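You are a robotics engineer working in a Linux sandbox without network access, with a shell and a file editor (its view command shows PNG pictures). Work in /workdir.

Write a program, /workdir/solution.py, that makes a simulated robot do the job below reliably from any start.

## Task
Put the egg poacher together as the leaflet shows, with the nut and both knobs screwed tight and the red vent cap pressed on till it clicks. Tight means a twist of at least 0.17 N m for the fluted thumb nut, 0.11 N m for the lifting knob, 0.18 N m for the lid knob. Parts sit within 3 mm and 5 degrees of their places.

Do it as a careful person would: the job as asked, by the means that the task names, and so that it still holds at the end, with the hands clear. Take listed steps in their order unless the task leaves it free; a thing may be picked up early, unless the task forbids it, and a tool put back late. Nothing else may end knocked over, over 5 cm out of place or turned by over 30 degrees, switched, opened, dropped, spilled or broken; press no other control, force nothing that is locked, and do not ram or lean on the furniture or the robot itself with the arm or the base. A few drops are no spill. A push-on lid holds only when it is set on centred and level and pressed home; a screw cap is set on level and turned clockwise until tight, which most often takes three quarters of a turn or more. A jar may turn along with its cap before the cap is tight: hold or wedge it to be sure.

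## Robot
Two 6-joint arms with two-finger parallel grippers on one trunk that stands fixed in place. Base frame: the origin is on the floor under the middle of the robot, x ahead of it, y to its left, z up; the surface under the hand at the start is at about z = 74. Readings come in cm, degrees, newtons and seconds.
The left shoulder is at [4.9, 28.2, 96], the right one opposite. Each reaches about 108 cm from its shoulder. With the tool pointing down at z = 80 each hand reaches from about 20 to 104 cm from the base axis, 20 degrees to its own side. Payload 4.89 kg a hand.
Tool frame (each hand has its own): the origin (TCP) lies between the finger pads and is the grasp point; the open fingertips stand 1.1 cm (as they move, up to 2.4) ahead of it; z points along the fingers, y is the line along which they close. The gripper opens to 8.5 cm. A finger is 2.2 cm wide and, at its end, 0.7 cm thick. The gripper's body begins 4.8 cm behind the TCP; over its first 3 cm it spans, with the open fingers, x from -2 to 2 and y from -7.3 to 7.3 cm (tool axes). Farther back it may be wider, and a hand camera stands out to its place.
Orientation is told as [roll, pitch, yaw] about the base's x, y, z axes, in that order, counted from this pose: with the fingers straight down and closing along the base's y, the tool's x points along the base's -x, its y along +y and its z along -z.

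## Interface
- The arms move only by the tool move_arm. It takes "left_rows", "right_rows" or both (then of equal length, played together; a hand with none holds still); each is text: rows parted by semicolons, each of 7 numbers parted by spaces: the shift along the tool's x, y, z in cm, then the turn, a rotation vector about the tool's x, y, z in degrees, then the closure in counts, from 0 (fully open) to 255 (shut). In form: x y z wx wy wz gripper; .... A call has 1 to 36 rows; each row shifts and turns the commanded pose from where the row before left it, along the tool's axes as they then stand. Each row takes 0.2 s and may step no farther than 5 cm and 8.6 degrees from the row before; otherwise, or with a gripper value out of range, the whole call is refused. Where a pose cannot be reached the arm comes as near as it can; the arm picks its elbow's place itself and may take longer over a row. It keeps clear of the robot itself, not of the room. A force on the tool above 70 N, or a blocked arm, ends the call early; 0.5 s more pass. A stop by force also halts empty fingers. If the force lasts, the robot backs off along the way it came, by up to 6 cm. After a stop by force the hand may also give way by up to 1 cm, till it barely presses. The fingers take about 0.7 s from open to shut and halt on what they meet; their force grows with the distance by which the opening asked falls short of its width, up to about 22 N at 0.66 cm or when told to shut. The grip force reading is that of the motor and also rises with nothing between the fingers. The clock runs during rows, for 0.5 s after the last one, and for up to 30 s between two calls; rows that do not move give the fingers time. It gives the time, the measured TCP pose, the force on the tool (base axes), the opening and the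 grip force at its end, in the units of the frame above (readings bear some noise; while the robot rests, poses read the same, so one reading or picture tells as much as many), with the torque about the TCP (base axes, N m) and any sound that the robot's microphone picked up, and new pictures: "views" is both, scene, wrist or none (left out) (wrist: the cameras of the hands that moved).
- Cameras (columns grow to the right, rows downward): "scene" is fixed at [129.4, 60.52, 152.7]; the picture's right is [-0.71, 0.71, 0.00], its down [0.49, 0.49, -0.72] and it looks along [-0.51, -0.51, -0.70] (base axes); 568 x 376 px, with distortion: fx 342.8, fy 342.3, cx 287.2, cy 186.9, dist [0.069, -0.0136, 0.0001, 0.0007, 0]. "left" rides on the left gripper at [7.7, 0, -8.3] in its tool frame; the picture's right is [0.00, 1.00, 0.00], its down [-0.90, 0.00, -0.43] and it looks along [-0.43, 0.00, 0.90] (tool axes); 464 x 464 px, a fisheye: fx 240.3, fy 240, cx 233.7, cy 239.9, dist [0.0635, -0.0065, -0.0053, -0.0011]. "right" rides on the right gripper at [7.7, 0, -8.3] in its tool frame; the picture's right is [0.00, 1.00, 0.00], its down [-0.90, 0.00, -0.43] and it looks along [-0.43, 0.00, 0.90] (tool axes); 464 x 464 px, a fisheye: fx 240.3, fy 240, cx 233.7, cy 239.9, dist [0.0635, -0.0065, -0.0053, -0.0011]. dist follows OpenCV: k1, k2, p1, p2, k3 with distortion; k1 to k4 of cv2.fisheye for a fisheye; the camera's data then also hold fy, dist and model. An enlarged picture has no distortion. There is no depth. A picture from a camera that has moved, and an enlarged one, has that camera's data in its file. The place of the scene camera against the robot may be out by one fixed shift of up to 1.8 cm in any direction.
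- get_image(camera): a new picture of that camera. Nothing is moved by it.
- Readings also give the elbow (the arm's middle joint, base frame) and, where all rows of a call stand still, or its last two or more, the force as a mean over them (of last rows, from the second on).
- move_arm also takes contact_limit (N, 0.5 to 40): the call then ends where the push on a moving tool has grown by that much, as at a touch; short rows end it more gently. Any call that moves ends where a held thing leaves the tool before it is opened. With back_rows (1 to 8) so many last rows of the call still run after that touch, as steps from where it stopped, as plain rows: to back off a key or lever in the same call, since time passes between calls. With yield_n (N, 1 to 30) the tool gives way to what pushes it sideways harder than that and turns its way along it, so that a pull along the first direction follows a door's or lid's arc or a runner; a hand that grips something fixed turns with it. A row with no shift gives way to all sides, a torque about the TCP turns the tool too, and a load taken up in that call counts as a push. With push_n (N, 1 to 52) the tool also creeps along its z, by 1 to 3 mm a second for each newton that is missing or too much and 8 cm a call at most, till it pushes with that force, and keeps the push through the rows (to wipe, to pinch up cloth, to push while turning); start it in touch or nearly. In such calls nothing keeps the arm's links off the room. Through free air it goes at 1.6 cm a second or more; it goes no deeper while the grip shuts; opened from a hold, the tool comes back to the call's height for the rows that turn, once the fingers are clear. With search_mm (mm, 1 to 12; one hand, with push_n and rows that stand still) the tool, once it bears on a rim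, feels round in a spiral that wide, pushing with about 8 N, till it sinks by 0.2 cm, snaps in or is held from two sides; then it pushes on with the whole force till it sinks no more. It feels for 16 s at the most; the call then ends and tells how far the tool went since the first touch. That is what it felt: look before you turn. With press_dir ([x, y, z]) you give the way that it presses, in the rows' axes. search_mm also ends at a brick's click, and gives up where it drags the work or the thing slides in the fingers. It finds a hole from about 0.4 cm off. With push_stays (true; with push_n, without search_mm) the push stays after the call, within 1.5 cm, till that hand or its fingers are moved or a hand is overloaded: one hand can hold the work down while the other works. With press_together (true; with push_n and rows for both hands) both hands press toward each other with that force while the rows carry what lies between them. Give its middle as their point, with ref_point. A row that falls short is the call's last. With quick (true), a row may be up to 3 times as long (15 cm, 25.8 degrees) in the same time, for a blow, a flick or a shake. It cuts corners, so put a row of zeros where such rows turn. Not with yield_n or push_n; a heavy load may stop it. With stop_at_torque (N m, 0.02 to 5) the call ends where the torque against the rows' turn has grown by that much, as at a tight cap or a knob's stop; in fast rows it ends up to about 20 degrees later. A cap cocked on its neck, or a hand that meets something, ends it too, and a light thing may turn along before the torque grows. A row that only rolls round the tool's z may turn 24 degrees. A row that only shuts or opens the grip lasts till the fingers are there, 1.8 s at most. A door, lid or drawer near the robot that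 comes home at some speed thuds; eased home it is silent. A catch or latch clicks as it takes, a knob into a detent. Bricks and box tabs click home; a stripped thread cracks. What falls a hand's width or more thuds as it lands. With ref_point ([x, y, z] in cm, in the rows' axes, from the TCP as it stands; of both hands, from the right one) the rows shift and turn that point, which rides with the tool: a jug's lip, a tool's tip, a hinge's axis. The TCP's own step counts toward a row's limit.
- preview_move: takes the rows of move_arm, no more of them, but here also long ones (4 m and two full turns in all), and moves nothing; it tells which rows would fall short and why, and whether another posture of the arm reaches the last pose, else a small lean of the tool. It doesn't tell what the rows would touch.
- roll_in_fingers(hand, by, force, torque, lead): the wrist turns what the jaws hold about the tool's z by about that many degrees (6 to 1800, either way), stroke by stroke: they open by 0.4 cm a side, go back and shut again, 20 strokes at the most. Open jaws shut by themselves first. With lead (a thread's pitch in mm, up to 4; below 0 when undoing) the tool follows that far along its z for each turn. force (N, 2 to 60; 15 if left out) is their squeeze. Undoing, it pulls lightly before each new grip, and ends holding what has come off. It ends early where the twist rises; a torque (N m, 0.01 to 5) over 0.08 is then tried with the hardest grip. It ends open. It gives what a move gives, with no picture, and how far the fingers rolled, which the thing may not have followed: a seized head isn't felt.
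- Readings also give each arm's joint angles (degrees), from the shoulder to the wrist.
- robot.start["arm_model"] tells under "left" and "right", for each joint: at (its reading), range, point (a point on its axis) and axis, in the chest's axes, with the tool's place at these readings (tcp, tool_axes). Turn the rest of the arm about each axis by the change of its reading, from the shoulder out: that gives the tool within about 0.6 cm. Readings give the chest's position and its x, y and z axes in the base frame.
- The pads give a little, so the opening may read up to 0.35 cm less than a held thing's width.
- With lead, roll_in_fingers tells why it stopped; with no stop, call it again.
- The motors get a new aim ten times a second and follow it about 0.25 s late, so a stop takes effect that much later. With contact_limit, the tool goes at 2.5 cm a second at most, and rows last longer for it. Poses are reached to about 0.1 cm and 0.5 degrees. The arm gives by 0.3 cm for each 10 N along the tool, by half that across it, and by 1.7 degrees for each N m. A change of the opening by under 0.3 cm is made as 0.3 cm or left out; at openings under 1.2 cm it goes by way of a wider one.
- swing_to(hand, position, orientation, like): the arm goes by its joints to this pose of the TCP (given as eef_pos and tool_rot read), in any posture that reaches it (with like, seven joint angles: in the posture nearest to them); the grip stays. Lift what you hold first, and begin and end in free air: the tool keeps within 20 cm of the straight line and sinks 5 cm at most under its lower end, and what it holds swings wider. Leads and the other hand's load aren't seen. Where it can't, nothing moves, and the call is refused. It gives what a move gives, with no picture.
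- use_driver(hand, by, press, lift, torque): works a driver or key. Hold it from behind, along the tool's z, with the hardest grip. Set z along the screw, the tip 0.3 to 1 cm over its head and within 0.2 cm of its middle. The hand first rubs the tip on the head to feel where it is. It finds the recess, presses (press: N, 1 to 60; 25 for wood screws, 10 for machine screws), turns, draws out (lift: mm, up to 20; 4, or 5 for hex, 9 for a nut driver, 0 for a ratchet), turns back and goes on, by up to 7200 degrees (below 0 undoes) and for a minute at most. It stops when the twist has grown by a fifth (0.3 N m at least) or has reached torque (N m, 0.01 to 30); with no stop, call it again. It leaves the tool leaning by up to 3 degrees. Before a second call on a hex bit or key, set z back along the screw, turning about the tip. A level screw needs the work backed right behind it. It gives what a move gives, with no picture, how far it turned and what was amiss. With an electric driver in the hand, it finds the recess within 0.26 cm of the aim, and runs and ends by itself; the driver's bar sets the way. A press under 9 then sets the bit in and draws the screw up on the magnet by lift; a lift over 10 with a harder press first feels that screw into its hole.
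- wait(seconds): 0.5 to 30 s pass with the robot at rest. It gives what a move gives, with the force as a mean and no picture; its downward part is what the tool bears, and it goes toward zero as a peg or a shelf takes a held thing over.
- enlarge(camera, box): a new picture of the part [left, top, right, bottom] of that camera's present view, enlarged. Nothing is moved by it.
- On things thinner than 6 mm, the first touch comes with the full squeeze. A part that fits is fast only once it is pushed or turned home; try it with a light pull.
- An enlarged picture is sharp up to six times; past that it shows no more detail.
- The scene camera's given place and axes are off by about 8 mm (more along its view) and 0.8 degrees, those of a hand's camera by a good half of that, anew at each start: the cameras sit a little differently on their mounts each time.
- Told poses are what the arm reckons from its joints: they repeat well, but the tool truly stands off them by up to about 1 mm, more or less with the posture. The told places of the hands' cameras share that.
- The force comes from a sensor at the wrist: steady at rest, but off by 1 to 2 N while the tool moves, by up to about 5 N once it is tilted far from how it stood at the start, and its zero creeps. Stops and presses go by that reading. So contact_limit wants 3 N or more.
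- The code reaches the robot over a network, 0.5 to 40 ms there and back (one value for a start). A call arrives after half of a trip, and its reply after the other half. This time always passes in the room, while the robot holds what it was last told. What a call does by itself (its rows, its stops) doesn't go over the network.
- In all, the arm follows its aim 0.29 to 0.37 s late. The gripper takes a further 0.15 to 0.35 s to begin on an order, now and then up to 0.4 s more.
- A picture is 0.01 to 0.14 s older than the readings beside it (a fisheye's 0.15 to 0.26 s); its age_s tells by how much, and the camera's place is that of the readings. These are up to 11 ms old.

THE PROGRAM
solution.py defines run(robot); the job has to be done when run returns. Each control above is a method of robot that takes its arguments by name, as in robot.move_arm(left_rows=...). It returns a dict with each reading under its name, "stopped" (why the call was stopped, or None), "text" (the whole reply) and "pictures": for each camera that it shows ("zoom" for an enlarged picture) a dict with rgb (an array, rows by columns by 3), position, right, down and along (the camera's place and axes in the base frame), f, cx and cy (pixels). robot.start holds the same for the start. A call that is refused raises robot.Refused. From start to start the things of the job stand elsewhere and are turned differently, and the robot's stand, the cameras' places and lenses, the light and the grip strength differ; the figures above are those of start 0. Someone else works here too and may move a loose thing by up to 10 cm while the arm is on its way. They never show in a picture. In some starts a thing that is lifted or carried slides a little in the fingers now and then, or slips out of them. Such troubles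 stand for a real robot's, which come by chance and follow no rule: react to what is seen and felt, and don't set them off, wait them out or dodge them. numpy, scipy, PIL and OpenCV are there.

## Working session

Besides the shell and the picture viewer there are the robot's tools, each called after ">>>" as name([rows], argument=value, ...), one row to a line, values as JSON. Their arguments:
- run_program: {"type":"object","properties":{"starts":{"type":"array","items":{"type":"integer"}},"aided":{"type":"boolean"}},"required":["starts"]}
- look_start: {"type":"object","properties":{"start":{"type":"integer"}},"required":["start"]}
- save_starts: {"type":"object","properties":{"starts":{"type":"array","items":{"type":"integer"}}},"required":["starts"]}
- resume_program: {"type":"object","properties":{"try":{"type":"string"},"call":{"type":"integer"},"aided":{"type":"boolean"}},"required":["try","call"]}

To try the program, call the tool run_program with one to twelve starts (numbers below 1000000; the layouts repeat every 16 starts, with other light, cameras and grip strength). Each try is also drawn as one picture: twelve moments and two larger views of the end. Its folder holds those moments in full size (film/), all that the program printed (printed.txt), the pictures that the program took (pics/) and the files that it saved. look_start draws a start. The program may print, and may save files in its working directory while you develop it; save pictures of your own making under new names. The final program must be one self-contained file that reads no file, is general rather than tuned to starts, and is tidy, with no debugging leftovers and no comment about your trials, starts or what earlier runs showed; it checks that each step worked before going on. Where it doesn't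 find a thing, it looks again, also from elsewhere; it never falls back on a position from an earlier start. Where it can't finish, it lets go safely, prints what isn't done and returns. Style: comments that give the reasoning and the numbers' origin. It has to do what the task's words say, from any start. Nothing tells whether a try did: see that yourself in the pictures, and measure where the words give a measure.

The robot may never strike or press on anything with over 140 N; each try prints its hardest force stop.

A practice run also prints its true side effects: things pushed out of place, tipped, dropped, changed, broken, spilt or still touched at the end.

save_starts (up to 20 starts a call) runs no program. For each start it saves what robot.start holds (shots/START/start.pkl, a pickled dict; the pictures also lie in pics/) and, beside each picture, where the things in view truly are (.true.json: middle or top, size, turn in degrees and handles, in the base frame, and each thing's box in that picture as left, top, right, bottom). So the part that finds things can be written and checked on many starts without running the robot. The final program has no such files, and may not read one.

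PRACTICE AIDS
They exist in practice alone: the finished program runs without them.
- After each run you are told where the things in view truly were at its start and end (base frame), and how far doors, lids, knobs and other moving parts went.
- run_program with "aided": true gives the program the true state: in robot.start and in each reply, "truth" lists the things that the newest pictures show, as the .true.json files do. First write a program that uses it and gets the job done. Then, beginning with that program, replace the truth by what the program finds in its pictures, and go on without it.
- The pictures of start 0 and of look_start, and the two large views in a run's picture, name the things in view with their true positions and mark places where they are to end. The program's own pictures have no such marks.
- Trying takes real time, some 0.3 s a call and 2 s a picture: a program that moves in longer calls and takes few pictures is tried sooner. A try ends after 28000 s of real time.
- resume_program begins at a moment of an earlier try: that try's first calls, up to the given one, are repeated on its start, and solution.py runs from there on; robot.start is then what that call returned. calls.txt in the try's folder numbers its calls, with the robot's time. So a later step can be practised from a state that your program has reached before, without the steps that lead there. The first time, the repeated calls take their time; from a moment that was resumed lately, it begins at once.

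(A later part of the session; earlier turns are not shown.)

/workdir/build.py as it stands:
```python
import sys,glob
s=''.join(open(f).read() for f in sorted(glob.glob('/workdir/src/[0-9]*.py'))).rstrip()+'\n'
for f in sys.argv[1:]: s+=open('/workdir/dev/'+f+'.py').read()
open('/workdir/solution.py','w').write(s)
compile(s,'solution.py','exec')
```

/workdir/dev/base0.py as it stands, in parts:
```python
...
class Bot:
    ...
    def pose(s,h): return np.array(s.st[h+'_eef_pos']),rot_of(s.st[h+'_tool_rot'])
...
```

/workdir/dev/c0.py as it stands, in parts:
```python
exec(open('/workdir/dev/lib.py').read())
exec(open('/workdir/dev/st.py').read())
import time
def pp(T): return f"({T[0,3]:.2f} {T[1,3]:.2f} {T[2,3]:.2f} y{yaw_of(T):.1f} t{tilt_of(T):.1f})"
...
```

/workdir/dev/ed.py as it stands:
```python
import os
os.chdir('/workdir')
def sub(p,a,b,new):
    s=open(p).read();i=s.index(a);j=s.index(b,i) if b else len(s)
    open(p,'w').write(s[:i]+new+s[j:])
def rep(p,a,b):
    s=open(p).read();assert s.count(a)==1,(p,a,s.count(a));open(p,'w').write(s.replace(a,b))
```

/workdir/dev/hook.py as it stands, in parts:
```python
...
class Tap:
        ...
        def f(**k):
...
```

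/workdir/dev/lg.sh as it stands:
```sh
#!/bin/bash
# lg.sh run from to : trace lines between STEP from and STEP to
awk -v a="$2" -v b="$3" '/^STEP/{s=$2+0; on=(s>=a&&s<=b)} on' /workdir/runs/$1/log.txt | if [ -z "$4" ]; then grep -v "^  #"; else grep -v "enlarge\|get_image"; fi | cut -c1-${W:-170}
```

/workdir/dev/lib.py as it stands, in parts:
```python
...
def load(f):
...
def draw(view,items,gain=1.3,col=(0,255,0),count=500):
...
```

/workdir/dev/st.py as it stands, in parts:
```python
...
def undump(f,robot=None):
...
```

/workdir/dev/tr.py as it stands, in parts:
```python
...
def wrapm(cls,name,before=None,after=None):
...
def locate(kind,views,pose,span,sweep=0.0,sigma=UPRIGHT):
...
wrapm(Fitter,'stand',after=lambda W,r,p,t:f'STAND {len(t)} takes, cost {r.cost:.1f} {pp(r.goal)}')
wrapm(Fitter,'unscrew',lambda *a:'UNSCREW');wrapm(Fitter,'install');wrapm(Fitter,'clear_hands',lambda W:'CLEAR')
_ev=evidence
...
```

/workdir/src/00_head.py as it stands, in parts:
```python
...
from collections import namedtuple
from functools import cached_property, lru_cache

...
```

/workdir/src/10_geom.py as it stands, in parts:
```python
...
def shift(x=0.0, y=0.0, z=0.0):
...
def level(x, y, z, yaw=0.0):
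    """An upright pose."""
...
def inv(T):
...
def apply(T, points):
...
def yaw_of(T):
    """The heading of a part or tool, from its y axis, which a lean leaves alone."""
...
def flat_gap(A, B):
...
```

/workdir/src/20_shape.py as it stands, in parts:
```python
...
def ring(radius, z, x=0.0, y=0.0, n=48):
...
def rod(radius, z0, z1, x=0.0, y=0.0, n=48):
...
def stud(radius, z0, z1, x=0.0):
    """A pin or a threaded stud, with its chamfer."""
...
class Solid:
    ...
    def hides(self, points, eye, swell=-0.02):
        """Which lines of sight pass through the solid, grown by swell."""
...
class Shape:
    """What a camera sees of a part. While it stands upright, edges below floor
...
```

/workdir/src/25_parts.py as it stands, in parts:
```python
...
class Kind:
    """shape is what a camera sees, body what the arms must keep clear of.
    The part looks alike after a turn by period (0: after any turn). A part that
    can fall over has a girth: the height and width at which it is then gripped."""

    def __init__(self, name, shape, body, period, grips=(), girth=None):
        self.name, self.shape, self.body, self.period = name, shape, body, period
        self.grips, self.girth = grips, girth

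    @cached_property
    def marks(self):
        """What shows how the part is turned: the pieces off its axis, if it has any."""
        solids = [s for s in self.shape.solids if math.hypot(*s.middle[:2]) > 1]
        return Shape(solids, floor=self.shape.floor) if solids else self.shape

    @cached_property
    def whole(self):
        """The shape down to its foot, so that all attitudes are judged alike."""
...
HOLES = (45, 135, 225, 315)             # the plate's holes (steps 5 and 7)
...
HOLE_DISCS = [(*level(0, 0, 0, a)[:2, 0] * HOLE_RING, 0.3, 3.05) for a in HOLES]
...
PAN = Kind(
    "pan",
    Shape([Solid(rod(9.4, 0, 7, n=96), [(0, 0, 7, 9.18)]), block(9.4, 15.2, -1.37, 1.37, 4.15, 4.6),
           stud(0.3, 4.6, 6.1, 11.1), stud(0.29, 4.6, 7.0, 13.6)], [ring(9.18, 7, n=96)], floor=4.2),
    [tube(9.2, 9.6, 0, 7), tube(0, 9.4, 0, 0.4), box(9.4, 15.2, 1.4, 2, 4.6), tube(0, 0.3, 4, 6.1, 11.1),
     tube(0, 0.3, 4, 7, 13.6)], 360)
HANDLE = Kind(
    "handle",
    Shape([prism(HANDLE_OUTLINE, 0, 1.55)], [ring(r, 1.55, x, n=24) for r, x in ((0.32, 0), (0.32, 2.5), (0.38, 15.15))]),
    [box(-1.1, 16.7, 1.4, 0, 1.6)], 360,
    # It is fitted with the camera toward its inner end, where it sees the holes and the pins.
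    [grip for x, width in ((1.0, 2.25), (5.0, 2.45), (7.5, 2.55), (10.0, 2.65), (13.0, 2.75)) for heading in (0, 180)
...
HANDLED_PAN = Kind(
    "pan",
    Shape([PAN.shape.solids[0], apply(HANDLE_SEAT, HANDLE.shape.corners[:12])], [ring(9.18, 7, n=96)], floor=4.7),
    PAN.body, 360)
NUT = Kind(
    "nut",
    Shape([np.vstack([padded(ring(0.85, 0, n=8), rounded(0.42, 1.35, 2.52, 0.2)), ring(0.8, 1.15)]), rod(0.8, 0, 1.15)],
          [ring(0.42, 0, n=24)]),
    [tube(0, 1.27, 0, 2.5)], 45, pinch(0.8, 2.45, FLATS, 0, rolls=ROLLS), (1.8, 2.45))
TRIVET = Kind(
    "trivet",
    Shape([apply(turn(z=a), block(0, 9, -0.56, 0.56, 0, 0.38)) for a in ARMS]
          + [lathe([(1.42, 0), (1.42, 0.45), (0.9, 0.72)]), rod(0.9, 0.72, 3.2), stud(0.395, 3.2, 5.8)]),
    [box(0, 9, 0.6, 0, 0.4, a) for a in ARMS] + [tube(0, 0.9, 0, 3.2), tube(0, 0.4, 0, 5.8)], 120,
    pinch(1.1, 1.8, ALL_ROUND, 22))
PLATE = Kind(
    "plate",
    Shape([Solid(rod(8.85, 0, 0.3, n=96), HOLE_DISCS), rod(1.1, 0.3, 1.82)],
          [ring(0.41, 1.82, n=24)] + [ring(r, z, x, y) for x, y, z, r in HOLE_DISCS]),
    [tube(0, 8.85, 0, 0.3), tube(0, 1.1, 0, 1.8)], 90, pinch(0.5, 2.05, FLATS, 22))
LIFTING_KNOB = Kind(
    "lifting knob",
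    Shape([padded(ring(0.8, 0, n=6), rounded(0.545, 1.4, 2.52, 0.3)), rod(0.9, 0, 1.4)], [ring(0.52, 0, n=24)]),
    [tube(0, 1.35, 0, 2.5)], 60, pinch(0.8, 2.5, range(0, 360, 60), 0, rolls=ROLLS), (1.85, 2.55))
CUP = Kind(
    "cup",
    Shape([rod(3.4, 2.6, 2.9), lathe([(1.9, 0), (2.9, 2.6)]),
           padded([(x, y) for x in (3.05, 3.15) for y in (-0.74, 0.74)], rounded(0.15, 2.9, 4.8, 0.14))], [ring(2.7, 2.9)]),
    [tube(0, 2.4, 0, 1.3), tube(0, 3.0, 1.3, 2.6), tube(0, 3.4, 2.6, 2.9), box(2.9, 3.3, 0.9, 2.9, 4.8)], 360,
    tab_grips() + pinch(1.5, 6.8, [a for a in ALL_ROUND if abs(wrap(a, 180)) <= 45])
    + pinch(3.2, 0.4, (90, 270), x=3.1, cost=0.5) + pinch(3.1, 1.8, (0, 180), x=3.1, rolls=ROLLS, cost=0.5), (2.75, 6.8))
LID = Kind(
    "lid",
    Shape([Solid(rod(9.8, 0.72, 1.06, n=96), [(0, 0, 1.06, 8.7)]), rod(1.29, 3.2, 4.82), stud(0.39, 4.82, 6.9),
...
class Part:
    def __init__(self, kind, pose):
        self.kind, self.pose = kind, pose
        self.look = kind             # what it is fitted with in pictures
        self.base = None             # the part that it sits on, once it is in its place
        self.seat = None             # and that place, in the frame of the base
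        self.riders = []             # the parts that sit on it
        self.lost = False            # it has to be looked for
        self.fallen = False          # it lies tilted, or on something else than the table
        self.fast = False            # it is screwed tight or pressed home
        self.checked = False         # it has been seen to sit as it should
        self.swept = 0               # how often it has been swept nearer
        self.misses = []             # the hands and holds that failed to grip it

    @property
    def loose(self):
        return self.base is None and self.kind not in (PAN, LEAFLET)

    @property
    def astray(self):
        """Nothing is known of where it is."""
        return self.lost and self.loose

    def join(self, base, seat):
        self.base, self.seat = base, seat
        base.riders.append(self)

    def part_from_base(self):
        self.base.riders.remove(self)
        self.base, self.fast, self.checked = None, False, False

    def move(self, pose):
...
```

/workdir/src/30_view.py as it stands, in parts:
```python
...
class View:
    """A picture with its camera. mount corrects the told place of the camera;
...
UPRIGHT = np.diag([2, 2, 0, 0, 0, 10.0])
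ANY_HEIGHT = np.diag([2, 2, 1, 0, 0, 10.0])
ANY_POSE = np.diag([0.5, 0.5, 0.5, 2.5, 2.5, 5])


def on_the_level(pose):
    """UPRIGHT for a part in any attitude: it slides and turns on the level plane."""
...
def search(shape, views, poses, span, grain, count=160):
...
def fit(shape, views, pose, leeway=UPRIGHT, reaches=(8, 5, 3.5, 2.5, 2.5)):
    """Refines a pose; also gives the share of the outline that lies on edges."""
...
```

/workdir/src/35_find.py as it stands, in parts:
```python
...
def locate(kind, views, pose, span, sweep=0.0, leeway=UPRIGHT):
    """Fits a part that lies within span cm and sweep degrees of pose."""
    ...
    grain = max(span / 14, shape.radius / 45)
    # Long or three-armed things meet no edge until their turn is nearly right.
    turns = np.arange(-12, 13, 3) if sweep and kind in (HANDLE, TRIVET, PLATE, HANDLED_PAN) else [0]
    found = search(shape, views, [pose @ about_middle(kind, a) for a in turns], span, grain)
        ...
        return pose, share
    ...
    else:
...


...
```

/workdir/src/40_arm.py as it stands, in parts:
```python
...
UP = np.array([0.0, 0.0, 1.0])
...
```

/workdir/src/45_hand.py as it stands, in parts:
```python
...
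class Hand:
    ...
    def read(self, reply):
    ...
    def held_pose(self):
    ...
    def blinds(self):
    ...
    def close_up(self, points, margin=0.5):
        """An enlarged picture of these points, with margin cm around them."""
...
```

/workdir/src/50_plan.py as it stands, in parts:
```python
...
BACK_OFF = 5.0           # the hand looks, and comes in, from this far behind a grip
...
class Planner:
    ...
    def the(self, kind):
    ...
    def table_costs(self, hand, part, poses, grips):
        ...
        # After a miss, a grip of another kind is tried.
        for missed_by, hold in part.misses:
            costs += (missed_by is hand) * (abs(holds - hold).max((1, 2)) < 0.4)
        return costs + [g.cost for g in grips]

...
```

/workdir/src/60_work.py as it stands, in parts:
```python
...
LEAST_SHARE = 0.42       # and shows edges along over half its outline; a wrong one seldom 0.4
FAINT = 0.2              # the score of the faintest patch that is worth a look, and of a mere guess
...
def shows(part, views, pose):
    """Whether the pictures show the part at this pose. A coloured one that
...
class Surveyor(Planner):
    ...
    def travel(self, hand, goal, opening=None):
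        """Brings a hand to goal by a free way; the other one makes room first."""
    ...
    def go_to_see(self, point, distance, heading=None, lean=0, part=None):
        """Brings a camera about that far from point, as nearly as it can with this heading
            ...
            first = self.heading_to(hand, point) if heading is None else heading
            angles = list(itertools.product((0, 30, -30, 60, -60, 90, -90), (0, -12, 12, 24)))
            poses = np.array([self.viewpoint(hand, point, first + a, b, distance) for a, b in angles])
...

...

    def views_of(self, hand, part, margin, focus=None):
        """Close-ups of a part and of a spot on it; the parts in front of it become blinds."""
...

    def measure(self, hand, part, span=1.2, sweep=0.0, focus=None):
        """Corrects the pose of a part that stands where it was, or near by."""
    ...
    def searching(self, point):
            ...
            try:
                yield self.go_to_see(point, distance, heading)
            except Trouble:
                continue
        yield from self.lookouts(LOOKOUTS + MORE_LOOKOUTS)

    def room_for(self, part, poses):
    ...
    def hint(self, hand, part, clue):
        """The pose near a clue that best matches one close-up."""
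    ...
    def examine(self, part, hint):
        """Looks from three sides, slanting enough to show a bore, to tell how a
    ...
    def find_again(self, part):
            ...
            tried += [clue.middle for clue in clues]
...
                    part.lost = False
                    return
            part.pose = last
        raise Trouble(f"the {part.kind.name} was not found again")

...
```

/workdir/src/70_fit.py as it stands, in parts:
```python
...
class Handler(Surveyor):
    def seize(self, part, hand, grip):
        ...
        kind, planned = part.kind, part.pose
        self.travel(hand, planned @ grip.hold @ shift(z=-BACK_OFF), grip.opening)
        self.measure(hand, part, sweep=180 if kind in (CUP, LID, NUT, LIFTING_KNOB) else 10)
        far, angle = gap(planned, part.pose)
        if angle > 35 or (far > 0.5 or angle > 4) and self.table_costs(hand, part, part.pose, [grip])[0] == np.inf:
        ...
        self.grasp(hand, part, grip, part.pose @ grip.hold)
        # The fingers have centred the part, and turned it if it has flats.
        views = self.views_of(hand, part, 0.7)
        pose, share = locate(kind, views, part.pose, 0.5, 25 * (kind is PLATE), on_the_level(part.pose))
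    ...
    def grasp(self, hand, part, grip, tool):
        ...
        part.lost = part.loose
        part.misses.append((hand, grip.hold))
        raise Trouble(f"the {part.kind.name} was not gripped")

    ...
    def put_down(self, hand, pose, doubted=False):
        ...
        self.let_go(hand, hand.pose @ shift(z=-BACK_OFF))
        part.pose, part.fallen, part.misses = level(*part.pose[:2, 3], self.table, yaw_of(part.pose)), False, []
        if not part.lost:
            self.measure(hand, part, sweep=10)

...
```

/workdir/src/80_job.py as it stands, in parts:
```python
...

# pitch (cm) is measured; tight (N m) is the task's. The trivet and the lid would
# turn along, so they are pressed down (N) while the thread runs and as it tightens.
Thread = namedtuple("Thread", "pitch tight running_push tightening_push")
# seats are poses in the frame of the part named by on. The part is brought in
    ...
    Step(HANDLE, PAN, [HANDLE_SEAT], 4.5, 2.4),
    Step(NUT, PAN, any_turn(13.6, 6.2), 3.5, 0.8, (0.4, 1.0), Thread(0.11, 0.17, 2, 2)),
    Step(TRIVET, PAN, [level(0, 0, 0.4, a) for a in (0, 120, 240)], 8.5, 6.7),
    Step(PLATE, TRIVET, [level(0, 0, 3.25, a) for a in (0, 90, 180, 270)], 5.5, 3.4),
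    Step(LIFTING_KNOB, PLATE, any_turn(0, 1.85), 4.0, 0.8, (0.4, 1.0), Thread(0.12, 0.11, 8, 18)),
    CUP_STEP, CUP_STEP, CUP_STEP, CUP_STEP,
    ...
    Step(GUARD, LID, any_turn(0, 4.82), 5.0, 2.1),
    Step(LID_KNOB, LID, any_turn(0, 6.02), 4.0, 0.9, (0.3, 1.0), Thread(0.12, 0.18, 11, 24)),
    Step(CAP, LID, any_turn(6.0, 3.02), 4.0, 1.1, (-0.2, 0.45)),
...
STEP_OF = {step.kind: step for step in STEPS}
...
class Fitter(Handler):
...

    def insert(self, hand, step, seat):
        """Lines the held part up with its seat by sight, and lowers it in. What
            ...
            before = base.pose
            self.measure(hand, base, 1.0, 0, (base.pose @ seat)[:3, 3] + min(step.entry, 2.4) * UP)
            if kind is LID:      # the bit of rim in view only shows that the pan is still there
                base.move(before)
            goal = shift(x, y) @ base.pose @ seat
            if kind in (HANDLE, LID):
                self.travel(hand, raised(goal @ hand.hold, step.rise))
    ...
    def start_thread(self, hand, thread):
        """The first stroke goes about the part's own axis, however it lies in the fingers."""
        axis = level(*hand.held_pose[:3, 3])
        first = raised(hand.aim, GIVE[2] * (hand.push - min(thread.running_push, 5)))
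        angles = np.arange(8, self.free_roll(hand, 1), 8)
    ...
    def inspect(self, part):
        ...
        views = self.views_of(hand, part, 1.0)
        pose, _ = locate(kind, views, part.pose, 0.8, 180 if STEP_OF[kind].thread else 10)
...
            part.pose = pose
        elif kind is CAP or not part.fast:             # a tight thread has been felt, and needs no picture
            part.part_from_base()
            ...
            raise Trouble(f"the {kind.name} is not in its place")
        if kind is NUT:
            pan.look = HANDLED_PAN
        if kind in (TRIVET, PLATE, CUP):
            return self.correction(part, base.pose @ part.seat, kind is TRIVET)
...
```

View /workdir/pics/m.png

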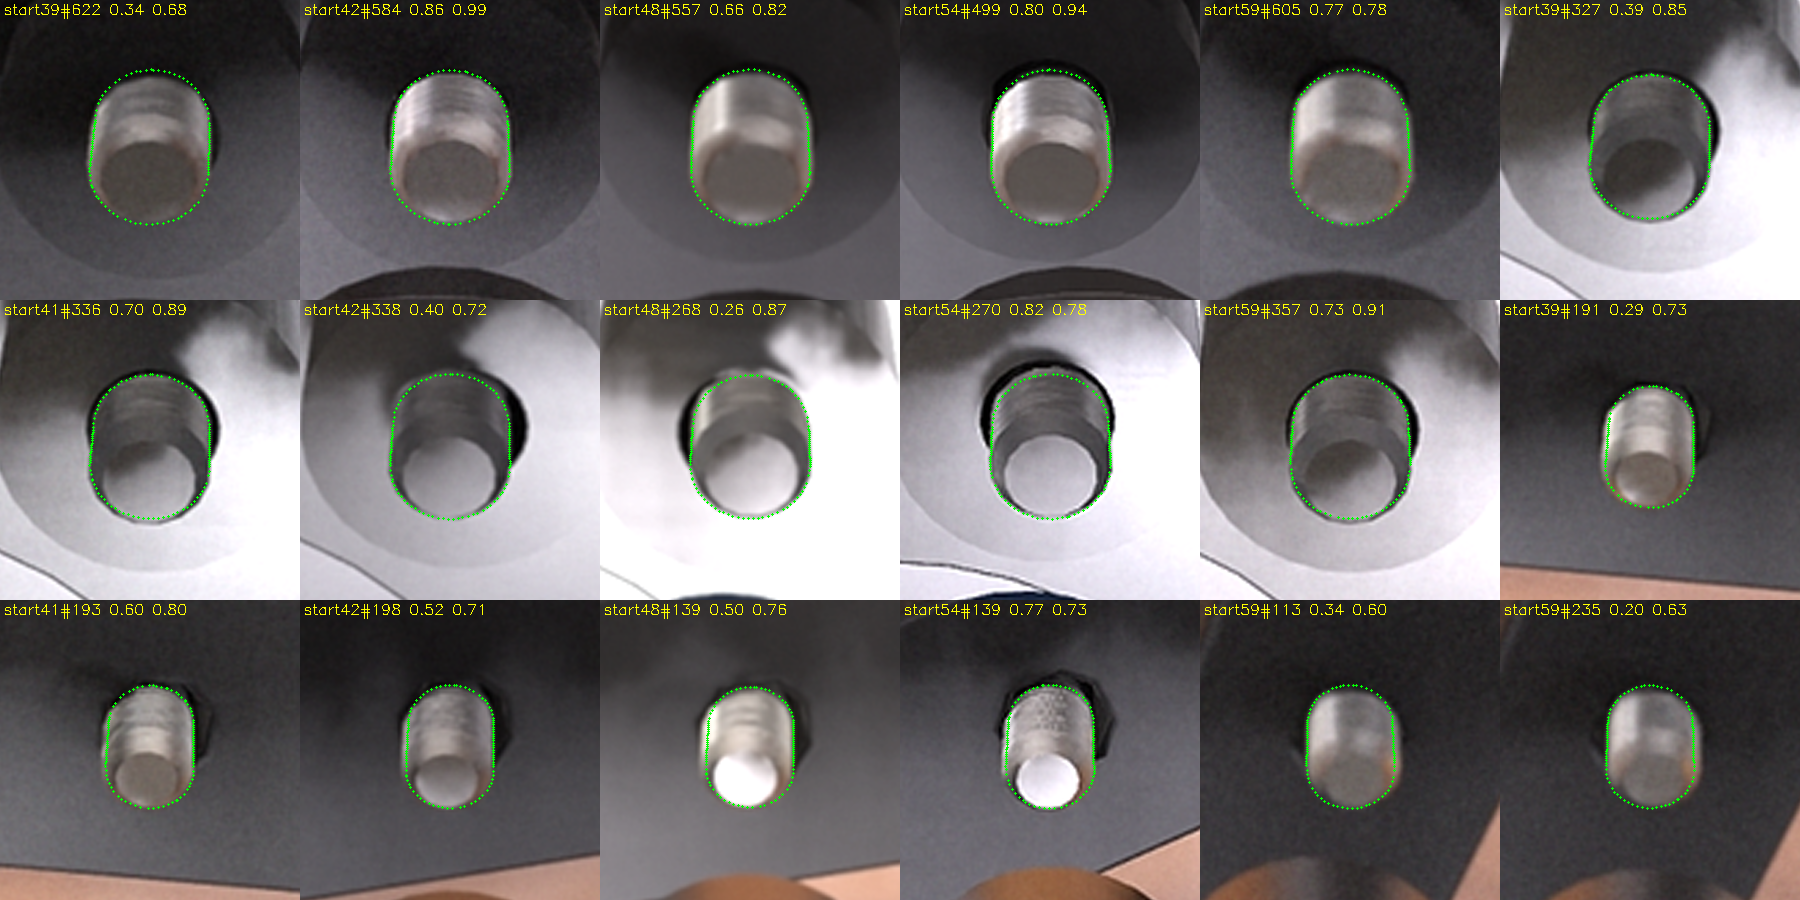

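```bash
cd /workdir; dev/lg.sh 025_start48 4 8 | grep "^STEP\|see inspect\|see insert\|INSPECT\|ADJUST\|TIGHT " | cut -c1-140; for s in 39 41 42 54 59; do echo; grep "^INSPECT.*array" runs/025_start$s/log.txt | cut -c1-140; done
```

```text
STEP 4 lifting knob call 240 t 456.3
see insert plate (79.97 -2.71 77.64 y93.2 t0.0) moved [0.00 0.01 0.00 0.00 0.00 -0.36] share 0.82
TIGHT False (34s)
TIGHT True (4s)
see inspect pan (79.74 -2.72 73.99 y93.8 t0.0) moved [-0.02 0.07 0.00 0.00 0.00 -0.19] share 0.70
see inspect plate (79.99 -2.82 77.64 y98.1 t0.0) moved [-0.08 -0.09 0.00 0.00 0.00 5.03] share 0.84
see inspect lifting knob (79.91 -2.76 79.49 y98.8 t0.0) moved [0.07 0.07 0.00 0.00 0.00 0.70] share 0.89
INSPECT lifting knob [0.07 0.07 0.00 0.00 0.00 0.70] -> (array([-0.25393896,  0.10558216]), -4.211388159064313) (5s)
ADJUST
see inspect pan (79.70 -2.70 73.99 y93.8 t0.0) moved [0.02 0.03 0.00 0.00 0.00 -0.05] share 0.67
see inspect plate (79.75 -2.66 77.64 y93.8 t0.0) moved [0.04 -0.05 0.00 0.00 0.00 -0.01] share 0.83
see inspect lifting knob (79.70 -2.58 79.49 y94.7 t0.0) moved [0.01 -0.03 0.00 0.00 0.00 0.17] share 0.90
INSPECT lifting knob [0.08 0.05 0.00 0.00 0.00 0.87] -> None (4s)
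STEP 5 cup call 355 t 687.3
see insert plate (79.72 -2.59 77.64 y93.8 t0.0) moved [0.07 0.03 0.00 0.00 0.00 0.06] share 0.84
see inspect pan (79.61 -2.66 73.99 y93.4 t0.0) moved [0.05 0.09 0.00 0.00 0.00 -0.37] share 0.78
see inspect plate (79.77 -2.61 77.64 y93.6 t0.0) moved [-0.07 -0.13 0.00 0.00 0.00 0.12] share 0.89
see inspect cup (83.28 1.31 75.34 y48.5 t0.0) moved [0.06 -0.04 0.00 0.00 0.00 -0.11] share 0.98
INSPECT cup [0.06 -0.04 0.00 0.00 0.00 -0.11] -> None (5s)
see inspect pan (79.70 -2.70 73.99 y93.8 t0.0) moved [-0.05 -0.08 0.00 0.00 0.00 0.35] share 0.68
see inspect plate (79.76 -2.66 77.64 y93.7 t0.0) moved [0.00 0.09 0.00 0.00 0.00 -0.22] share 0.92
see inspect lifting knob (79.69 -2.59 79.49 y94.4 t0.0) moved [-0.01 0.02 0.00 0.00 0.00 -0.17] share 0.90
INSPECT lifting knob [0.07 0.07 0.00 0.00 0.00 0.70] -> None (4s)
STEP 6 cup call 380 t 728.8
see insert plate (79.79 -2.56 77.64 y93.9 t0.0) moved [0.09 -0.04 0.00 0.00 0.00 0.19] share 0.90
see inspect pan (79.57 -2.74 73.99 y93.4 t0.0) moved [-0.03 0.14 0.00 0.00 0.00 -0.39] share 0.77
see inspect plate (79.77 -2.55 77.64 y94.1 t0.0) moved [0.05 -0.11 0.00 0.00 0.00 0.63] share 0.91
see inspect cup (83.69 -5.89 75.34 y-41.5 t0.0) moved [-0.05 0.04 0.00 0.00 0.00 -0.63] share 0.94
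INSPECT cup [-0.05 0.04 0.00 0.00 0.00 -0.63] -> None (4s)
see inspect pan (79.80 -2.67 73.99 y94.0 t0.0) moved [0.06 -0.24 0.00 0.00 0.00 0.62] share 0.84
see inspect plate (79.80 -2.55 77.64 y94.0 t0.0) moved [-0.07 0.20 0.00 0.00 0.00 -0.80] share 0.86
see inspect lifting knob (79.72 -2.55 79.49 y94.1 t0.0) moved [-0.06 0.01 0.00 0.00 0.00 -0.54] share 0.85
INSPECT lifting knob [0.01 0.08 0.00 0.00 0.00 0.16] -> None (4s)
STEP 7 cup call 406 t 776.9
see insert plate (79.71 -2.63 77.64 y93.6 t0.0) moved [-0.07 0.10 0.00 0.00 0.00 -0.36] share 0.80
see inspect pan (79.58 -2.67 73.99 y93.7 t0.0) moved [0.01 0.22 0.00 0.00 0.00 -0.34] share 0.88
see inspect plate (79.79 -2.66 77.64 y93.6 t0.0) moved [-0.04 -0.30 0.00 0.00 0.00 0.33] share 0.90
see inspect cup (75.84 0.84 75.34 y140.0 t0.0) moved [0.07 -0.02 0.00 0.00 0.00 1.35] share 0.93
INSPECT cup [0.07 -0.02 0.00 0.00 0.00 1.35] -> None (4s)
see inspect pan (79.70 -2.70 73.99 y93.8 t0.0) moved [-0.03 -0.12 0.00 0.00 0.00 0.09] share 0.66
see inspect plate (79.77 -2.67 77.64 y93.5 t0.0) moved [0.02 0.14 0.00 0.00 0.00 -0.15] share 0.92
see inspect lifting knob (79.70 -2.58 79.49 y94.7 t0.0) moved [0.08 -0.02 0.00 0.00 0.00 0.99] share 0.94
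INSPECT lifting knob [0.09 0.07 0.00 0.00 0.00 1.16] -> None (4s)
STEP 8 cup call 432 t 823.6
see insert plate (79.79 -2.66 77.64 y93.9 t0.0) moved [0.00 -0.02 0.00 0.00 0.00 0.36] share 1.00
see inspect pan (79.71 -2.76 73.99 y93.8 t0.0) moved [-0.06 -0.00 0.00 0.00 0.00 0.05] share 0.80
see inspect plate (79.79 -2.63 77.64 y94.3 t0.0) moved [0.09 -0.00 0.00 0.00 0.00 0.32] share 0.96
see inspect cup (76.34 -6.51 75.34 y-132.4 t0.0) moved [-0.01 -0.09 0.00 0.00 0.00 -1.71] share 0.97
INSPECT cup [-0.01 -0.09 0.00 0.00 0.00 -1.71] -> None (6s)
see inspect pan (79.68 -2.71 73.99 y93.8 t0.0) moved [0.05 0.02 0.00 0.00 0.00 -0.04] share 0.67
see inspect plate (79.77 -2.66 77.64 y90.1 t0.0) moved [-0.07 0.00 0.00 0.00 0.00 -4.15] share 0.89
see inspect lifting knob (79.70 -2.58 79.49 y94.6 t0.0) moved [-0.01 0.01 0.00 0.00 0.00 3.33] share 0.95
INSPECT lifting knob [0.08 0.07 0.00 0.00 0.00 4.49] -> (array([-0.08726156, -0.05445835]), 3.6897542509578187) (5s)
ADJUST
see inspect pan (79.70 -2.70 73.99 y93.8 t0.0) moved [0.01 -0.02 0.00 0.00 0.00 0.06] share 0.66
see inspect plate (79.80 -2.66 77.64 y96.1 t0.0) moved [0.03 -0.10 0.00 0.00 0.00 2.28] share 0.88
see inspect lifting knob (79.73 -2.59 79.49 y98.6 t0.0) moved [-0.00 -0.00 0.00 0.00 0.00 -1.98] share 0.94
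INSPECT lifting knob [0.08 0.07 0.00 0.00 0.00 2.51] -> None (6s)

INSPECT trivet [0.17 -0.43 0.00 0.00 0.00 0.10] -> (array([-0.43314364, -0.1625681 ]), -0.09667291891661023) (3s)
INSPECT lifting knob [0.00 0.09 0.00 0.00 0.00 4.20] -> (array([-0.09855897,  0.05502818]), -2.532610320274415) (5s)
INSPECT lid knob [-0.03 -0.04 0.00 0.00 0.00 -0.00] -> (array([-0.22342516, -0.00199593]), 3.912107476420971) (6s)

INSPECT lifting knob [-0.01 0.06 0.00 0.00 0.00 5.16] -> (array([-0.12332548,  0.1076058 ]), 2.6406682327385056) (5s)

INSPECT trivet [-0.07 -0.15 0.00 0.00 0.00 -0.03] -> (array([-0.14613429,  0.07800355]), 0.030268301685623555) (4s)
INSPECT lifting knob [-0.01 0.09 0.00 0.00 0.00 2.12] -> (array([-0.20543267, -0.05962315]), 4.808367995537935) (6s)

INSPECT lifting knob [0.02 -0.01 0.00 0.00 0.00 13.62] -> (array([-0.10815792,  0.0012021 ]), -6.010328692900117) (5s)

INSPECT trivet [0.19 0.00 0.00 0.00 0.00 -0.64] -> (array([-0.18587008,  0.00964049]), 0.6397893465005637) (3s)
INSPECT lifting knob [-0.08 -0.01 0.00 0.00 0.00 -27.27] -> (array([-0.15883334,  0.04058032]), 2.653193178099677) (7s)
```

```bash
cd /workdir; cat > /tmp/e2.py <<'EOF'
exec(open('/workdir/dev/ed.py').read())
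p='src/25_parts.py'
rep(p,'''    can fall over has a girth: the height and width at which it is then gripped."""

    def __init__(self, name, shape, body, period, grips=(), girth=None):
        self.name, self.shape, self.body, self.period = name, shape, body, period
        self.grips, self.girth = grips, girth
''','''    can fall over has a girth: the height and width at which it is then gripped.
    includes names another kind that is drawn as a piece of this shape."""

    def __init__(self, name, shape, body, period, grips=(), girth=None, includes=None):
        self.name, self.shape, self.body, self.period = name, shape, body, period
        self.grips, self.girth, self.includes = grips, girth, includes
''')
rep(p,'''floor=4.7),
    PAN.body, 360)''','''floor=4.7),
    PAN.body, 360, includes=HANDLE)''')
rep(p,'''LID = Kind(
''','''# Likewise the four cups hide the plate's holes.
FILLED_PLATE = Kind(
    "plate",
    Shape(PLATE.shape.solids + [rod(3.4, 0.3, 0.6, x, y) for x, y, *_ in HOLE_DISCS],
          [ring(2.7, 0.6, x, y) for x, y, *_ in HOLE_DISCS]),
    PLATE.body, 90, includes=CUP)
LID = Kind(
''')
rep(p,"        self.look = kind             # what it is fitted with in pictures\n","")
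rep(p,"# the hands and holds that failed to grip it","# the hands, and their poses, with which a grip on it failed")
rep(p,'''    @property
    def loose(self):''','''    @property
    def look(self):
        """What it is fitted with in pictures."""
        if any(rider.kind is NUT and rider.fast for rider in self.riders):
            return HANDLED_PAN
        return FILLED_PLATE if sum(rider.kind is CUP for rider in self.riders) == len(HOLES) else self.kind

    @property
    def loose(self):''')
p='src/30_view.py'
rep(p,"ANY_POSE = np.diag([0.5, 0.5, 0.5, 2.5, 2.5, 5])\n","""ANY_POSE = np.diag([0.5, 0.5, 0.5, 2.5, 2.5, 5])
# Until the nut holds it, the handle droops by 3 degrees over the bracket's end.
DROOPING = np.c_[[0, 0, 0.2, 0, 3, 0], UPRIGHT]
""")
p='src/35_find.py'
rep(p,"if sweep and kind in (HANDLE, TRIVET, PLATE, HANDLED_PAN)","if sweep and kind in (HANDLE, TRIVET, PLATE, HANDLED_PAN, FILLED_PLATE)")
p='src/50_plan.py'
rep(p,'''        for missed_by, hold in part.misses:
            costs += (missed_by is hand) * (abs(holds - hold).max((1, 2)) < 0.4)
''','''        for missed_by, tool in part.misses:
            alike = (abs(tools - tool)[:, :3] < [0.4, 0.4, 0.4, 1.5]).all((1, 2))
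            costs += 1.5 * (missed_by is hand) * alike
''')
p='src/60_work.py'
rep(p,"(0, 30, -30, 60, -60, 90, -90), (0, -12, 12, 24)","range(-150, 181, 30), (0, -12, 12, 24)")
sub(p,"    def views_of(","    def measure(",'''    def screens(self, part, eye):
        """The solids of other parts that stand in front of this one, and the share of it that they leave in sight."""
        corners = apply(part.pose, part.look.shape.corners)
        probes, found = corners[::len(corners) // 150 + 1], []
        seen = np.ones(len(probes), bool)
        for other in self.parts:
            if other is not part and not other.astray and other.kind is not part.look.includes:
                back = inv(other.pose)
                for solid in other.kind.shape.solids:
                    hidden = solid.hides(apply(back, probes), apply(back, eye), 0.3)
                    found += [(solid, other.pose)] * bool(hidden.any())
                    seen &= ~hidden
        return found, seen.mean()

    def views_of(self, hand, part, margin, focus=None):
        """Close-ups of a part and of a spot on it; the parts in front of it become blinds."""
        if hand.part:
            hand.part.pose = hand.held_pose
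        views = [hand.close_up(apply(part.pose, part.look.shape.corners), margin)]
        views += [] if focus is None else [hand.close_up(focus[None])]
        screens, _ = self.screens(part, views[0].pose[:3, 3])
        for view in views:
            view.blinds += screens
        return views

''')
rep(p,'''            for hint in sorted((self.hint(hand, part, clue) for clue in clues), key=lambda hint: -hint.merit)[:3]:
                if hint.merit > FAINT + LEAST_SHARE - 0.05 and self.examine(part, hint):
                    part.lost = False
                    return
''','''            for hint in sorted((self.hint(hand, part, clue) for clue in clues), key=lambda hint: -hint.merit)[:3]:
                with suppress(Trouble):      # a false hint may lie out of reach
                    if hint.merit > FAINT + LEAST_SHARE - 0.05 and self.examine(part, hint):
                        part.lost = False
                        return
''')
rep(p,'''            try:
                yield self.go_to_see(point, distance, heading)
            except Trouble:
                continue
''','''            with suppress(Trouble):
                yield self.go_to_see(point, distance, heading)
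''')
rep('src/00_head.py',"from functools","from contextlib import suppress\nfrom functools")
rep(p,'''        self.travel(hand, planned @ grip.hold @ shift(z=-BACK_OFF), grip.opening)
        self.measure(hand, part, sweep=180 if kind in (CUP, LID, NUT, LIFTING_KNOB) else 10)
        far, angle''','''        back = planned @ grip.hold @ shift(z=-BACK_OFF)
        sweep = 180 if kind in (CUP, LID, NUT, LIFTING_KNOB) else 10
        part.misses.append((hand, planned @ grip.hold))      # unless all goes well
        if self.screens(part, (back @ hand.camera)[:3, 3])[1] > 0.6 or not part.loose:
            self.travel(hand, back, grip.opening)
            self.measure(hand, part, sweep=sweep)
        else:                # from there it is hidden, so it is measured first from another side
            self.measure(self.go_to_see(part.middle, 18 + kind.shape.radius, part=part), part, sweep=sweep)
            self.travel(hand, back, grip.opening)
        far, angle''')
rep(p,'''        # The fingers have centred the part, and turned it if it has flats.
''','''        part.misses = []
        # The fingers have centred the part, and turned it if it has flats.
''')
rep(p,"        part.misses.append((hand, grip.hold))\n","")
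rep(p,'''        part.pose, part.fallen, part.misses = level(*part.pose[:2, 3], self.table, yaw_of(part.pose)), False, []
        if not part.lost:
''','''        part.pose, part.fallen = level(*part.pose[:2, 3], self.table, yaw_of(part.pose)), False
        if not part.lost and self.screens(part, (hand.pose @ hand.camera)[:3, 3])[1] > 0.6:
''')
p='src/80_job.py'
rep(p,'''# pitch (cm) is measured; tight (N m) is the task's. The trivet and the lid would
# turn along, so they are pressed down (N) while the thread runs and as it tightens.
Thread = namedtuple("Thread", "pitch tight running_push tightening_push")''','''# The stud's radius, height over the seat and pitch (cm) are measured; tight (N m) is the task's. The
# trivet and the lid would turn along, so they are pressed down (N) while the thread runs and as it tightens.
Thread = namedtuple("Thread", "radius height pitch tight running_push tightening_push")''')
rep(p,"Thread(0.11,","Thread(0.3, 0.8, 0.11,");rep(p,"Thread(0.12, 0.11,","Thread(0.395, 0.7, 0.12, 0.11,");rep(p,"Thread(0.12, 0.18,","Thread(0.39, 0.88, 0.12, 0.18,")
rep(p,'''            self.measure(hand, base, 1.0, 0, (base.pose @ seat)[:3, 3] + min(step.entry, 2.4) * UP)
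            if kind is LID:      # the bit of rim in view only shows that the pan is still there
                base.move(before)
            goal = shift(x, y) @ base.pose @ seat
''','''            focus = (base.pose @ seat)[:3, 3] + min(step.entry, 2.4) * UP
            self.measure(hand, base, 1.0, 0, None if step.thread or kind in (TRIVET, LID) else focus)
            if kind is LID:      # the bit of rim in view only shows that the pan is still there
                base.move(before)
            goal = shift(x, y) @ (self.find_stud(hand, step.thread, base.pose @ seat) if step.thread else base.pose @ seat)
''')
rep(p,'''    def insert(self''','''    def find_stud(self, hand, thread, seat):
        """A thread must be met within 0.15 cm, so the seat is corrected by a close-up of its stud alone."""
        shape = Shape([stud(thread.radius, 0, thread.height)], floor=-1)
        views = [hand.close_up(apply(seat, shape.corners))]
        found, share = fit(shape, views, search(shape, views, [seat], 0.45, 0.03), np.eye(6, 2) * 0.1, (3, 2.5))
        return found if share > 0.5 else seat

    def insert(self''')
rep(p,'''        axis = level(*hand.held_pose[:3, 3])
''','''        # The fingers centre it between them; any offset seen that way is the camera's error.
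        hand.hold = hand.hold @ shift(y=inv(hand.hold)[1, 3])
        axis = level(*hand.held_pose[:3, 3])
''')
rep(p,'''180 if STEP_OF[kind].thread else 10)
        if shows(part, views, pose) and flat_gap(pose, base.pose @ part.seat) < 0.5:
            part.pose = pose
''','''180 if STEP_OF[kind].thread else 10,
                         DROOPING if kind is HANDLE else UPRIGHT)
        if shows(part, views, pose) and flat_gap(pose, base.pose @ part.seat) < 0.5:
            part.pose = level(*pose[:2, 3], part.pose[2, 3], yaw_of(pose))
''')
rep(p,'''        if kind is NUT:
            pan.look = HANDLED_PAN
''','')
rep('dev/st.py',"UNSEEN]","UNSEEN,FILLED_PLATE]")
rep('dev/tr.py',"wrapm(Fitter,'unscrew'","wrapm(Fitter,'find_stud',after=lambda W,r,h,t,s:f'STUD {(r-s)[:2,3].round(2)}');wrapm(Fitter,'unscrew'")
EOF
python3 /tmp/e2.py; grep -n "\.look = " src/*; python3 build.py hook st tr; cd dev; cat > c6.py <<'EOF'
exec(open('/workdir/dev/c4.py').read().split("if __name__")[0])
ims=[]
for run in sorted(glob.glob('/workdir/runs/025_*')):
    files=[f for f in sorted(glob.glob(run+'/pics/*.png')) if not os.path.basename(f).startswith('000')];k=0;on=0
    states=sorted(int(f.split('_')[-1][:-4]) for f in glob.glob(run+'/state_*.pkl'))
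    for l in open(run+'/log.txt'):
        if l.startswith('  #'):
            n=int(l.split()[0][1:])
            if ' enlarge ' in l or ' get_image ' in l: f=files[k];k+=1;cam=re.search(r"'camera': '(\w+)'",l)[1]
        if l.startswith('STEP'): on=l.startswith('STEP 8')
        if on and l.startswith('see inspect plate'):
            W=undump(f'{run}/state_{max(s for s in states if s<n)}.pkl');h=[h for h in W.hands if h.name==cam][0];pl=W.the(PLATE)
            v=View(load(f),h.mount);h.pose=v.told@inv(h.camera);h.opening=8.5;v.blinds=h.blinds();h.close_up=lambda *a:v
            vs=W.views_of(h,pl,1.0);p,sh=locate(pl.look,vs,pl.pose,1.0,180);print(run[-7:],pl.look is FILLED_PLATE,l[18:50],pp(p),f'{sh:.2f}',shows(pl,vs,p));ims.append(draw(v,[(pl.look.shape,p)]))
cv2.imwrite('/workdir/pics/m.png',np.hstack(ims[:3]))
EOF
python3 c6.py
```

```text
src/80_job.py:339:            pan.look = HANDLED_PAN
start39 True (83.73 10.05 77.52 y89.2 t0.0) m (83.72 10.05 77.52 y89.2 t0.0) 0.94 True
start41 True (83.90 10.11 77.63 y89.4 t0.0) m (83.92 10.13 77.63 y89.0 t0.0) 0.92 True
start42 True (75.17 -0.71 77.67 y85.9 t0.0) m (75.18 -0.71 77.67 y85.9 t0.0) 0.84 True
start42 True (75.15 -0.72 77.67 y85.8 t0.0) m (75.16 -0.72 77.67 y86.1 t0.0) 0.73 True
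start48 True (79.79 -2.63 77.64 y94.3 t0.0) m (79.76 -2.61 77.64 y93.6 t0.0) 0.75 True
start48 True (79.77 -2.66 77.64 y90.1 t0.0) m (79.75 -2.62 77.64 y93.6 t0.0) 0.77 True
start48 True (79.80 -2.66 77.64 y96.1 t0.0) m (79.78 -2.62 77.64 y97.5 t0.0) 0.78 True
start54 True (76.31 -9.84 77.68 y92.6 t0.0) m (76.31 -9.81 77.68 y93.9 t0.0) 0.93 True
start59 True (75.77 -6.39 77.62 y-3.6 t0.0) m (75.77 -6.39 77.62 y-3.6 t0.0) 0.83 TrueTraceback (most recent call last):
  File "/tmp/e2.py", line 99, in <module>
    rep(p,'''        self.travel(hand, planned @ grip.hold @ shift(z=-BACK_OFF), grip.opening)
    ~~~^^^^^^^^^^^^^^^^^^^^^^^^^^^^^^^^^^^^^^^^^^^^^^^^^^^^^^^^^^^^^^^^^^^^^^^^^^^^^^^^^^^^^^^
            self.measure(hand, part, sweep=180 if kind in (CUP, LID, NUT, LIFTING_KNOB) else 10)
            ^^^^^^^^^^^^^^^^^^^^^^^^^^^^^^^^^^^^^^^^^^^^^^^^^^^^^^^^^^^^^^^^^^^^^^^^^^^^^^^^^^^^
    ...<8 lines>...
                self.travel(hand, back, grip.opening)
                ^^^^^^^^^^^^^^^^^^^^^^^^^^^^^^^^^^^^^
            far, angle''')
            ^^^^^^^^^^^^^^
  File "<string>", line 7, in rep
AssertionError: ('src/60_work.py', '        self.travel(hand, planned @ grip.hold @ shift(z=-BACK_OFF), grip.opening)\n        self.measure(hand, part, sweep=180 if kind in (CUP, LID, NUT, LIFTING_KNOB) else 10)\n        far, angle', 0)
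```

```bash
cd /workdir; grep -n "def seize" -A8 src/60_work.py | cut -c1-160; grep -n "def measure" -B2 -A8 src/60_work.py | cut -c1-160
```

```text
211-        return views
212-
213:    def measure(self, hand, part, span=1.2, sweep=0.0, focus=None):
214-        """Corrects the pose of a part that stands where it was, or near by."""
215-        views = self.views_of(hand, part, span, focus)
216-        pose, _ = locate(part.look, views, part.pose, span, 0 if part.fallen else sweep, on_the_level(part.pose))
217-        if not shows(part, views, pose):
218-            part.lost = True
219-            raise Trouble(f"the {part.kind.name} is not where it was")
220-        part.move(pose)
221-
```

```bash
cd /workdir; python3 - <<'EOF'
s=open('/tmp/e2.py').read()
i=s.index("rep(p,'''        self.travel(hand, planned @ grip.hold")
exec("exec(open('/workdir/dev/ed.py').read())\np='src/70_fit.py'\n"+s[i:])
EOF
grep -n "\.look = " src/*; python3 build.py hook st tr; python3 -m pyflakes solution.py 2>&1 | head
```

```text
python3.13: No module named pyflakes
```

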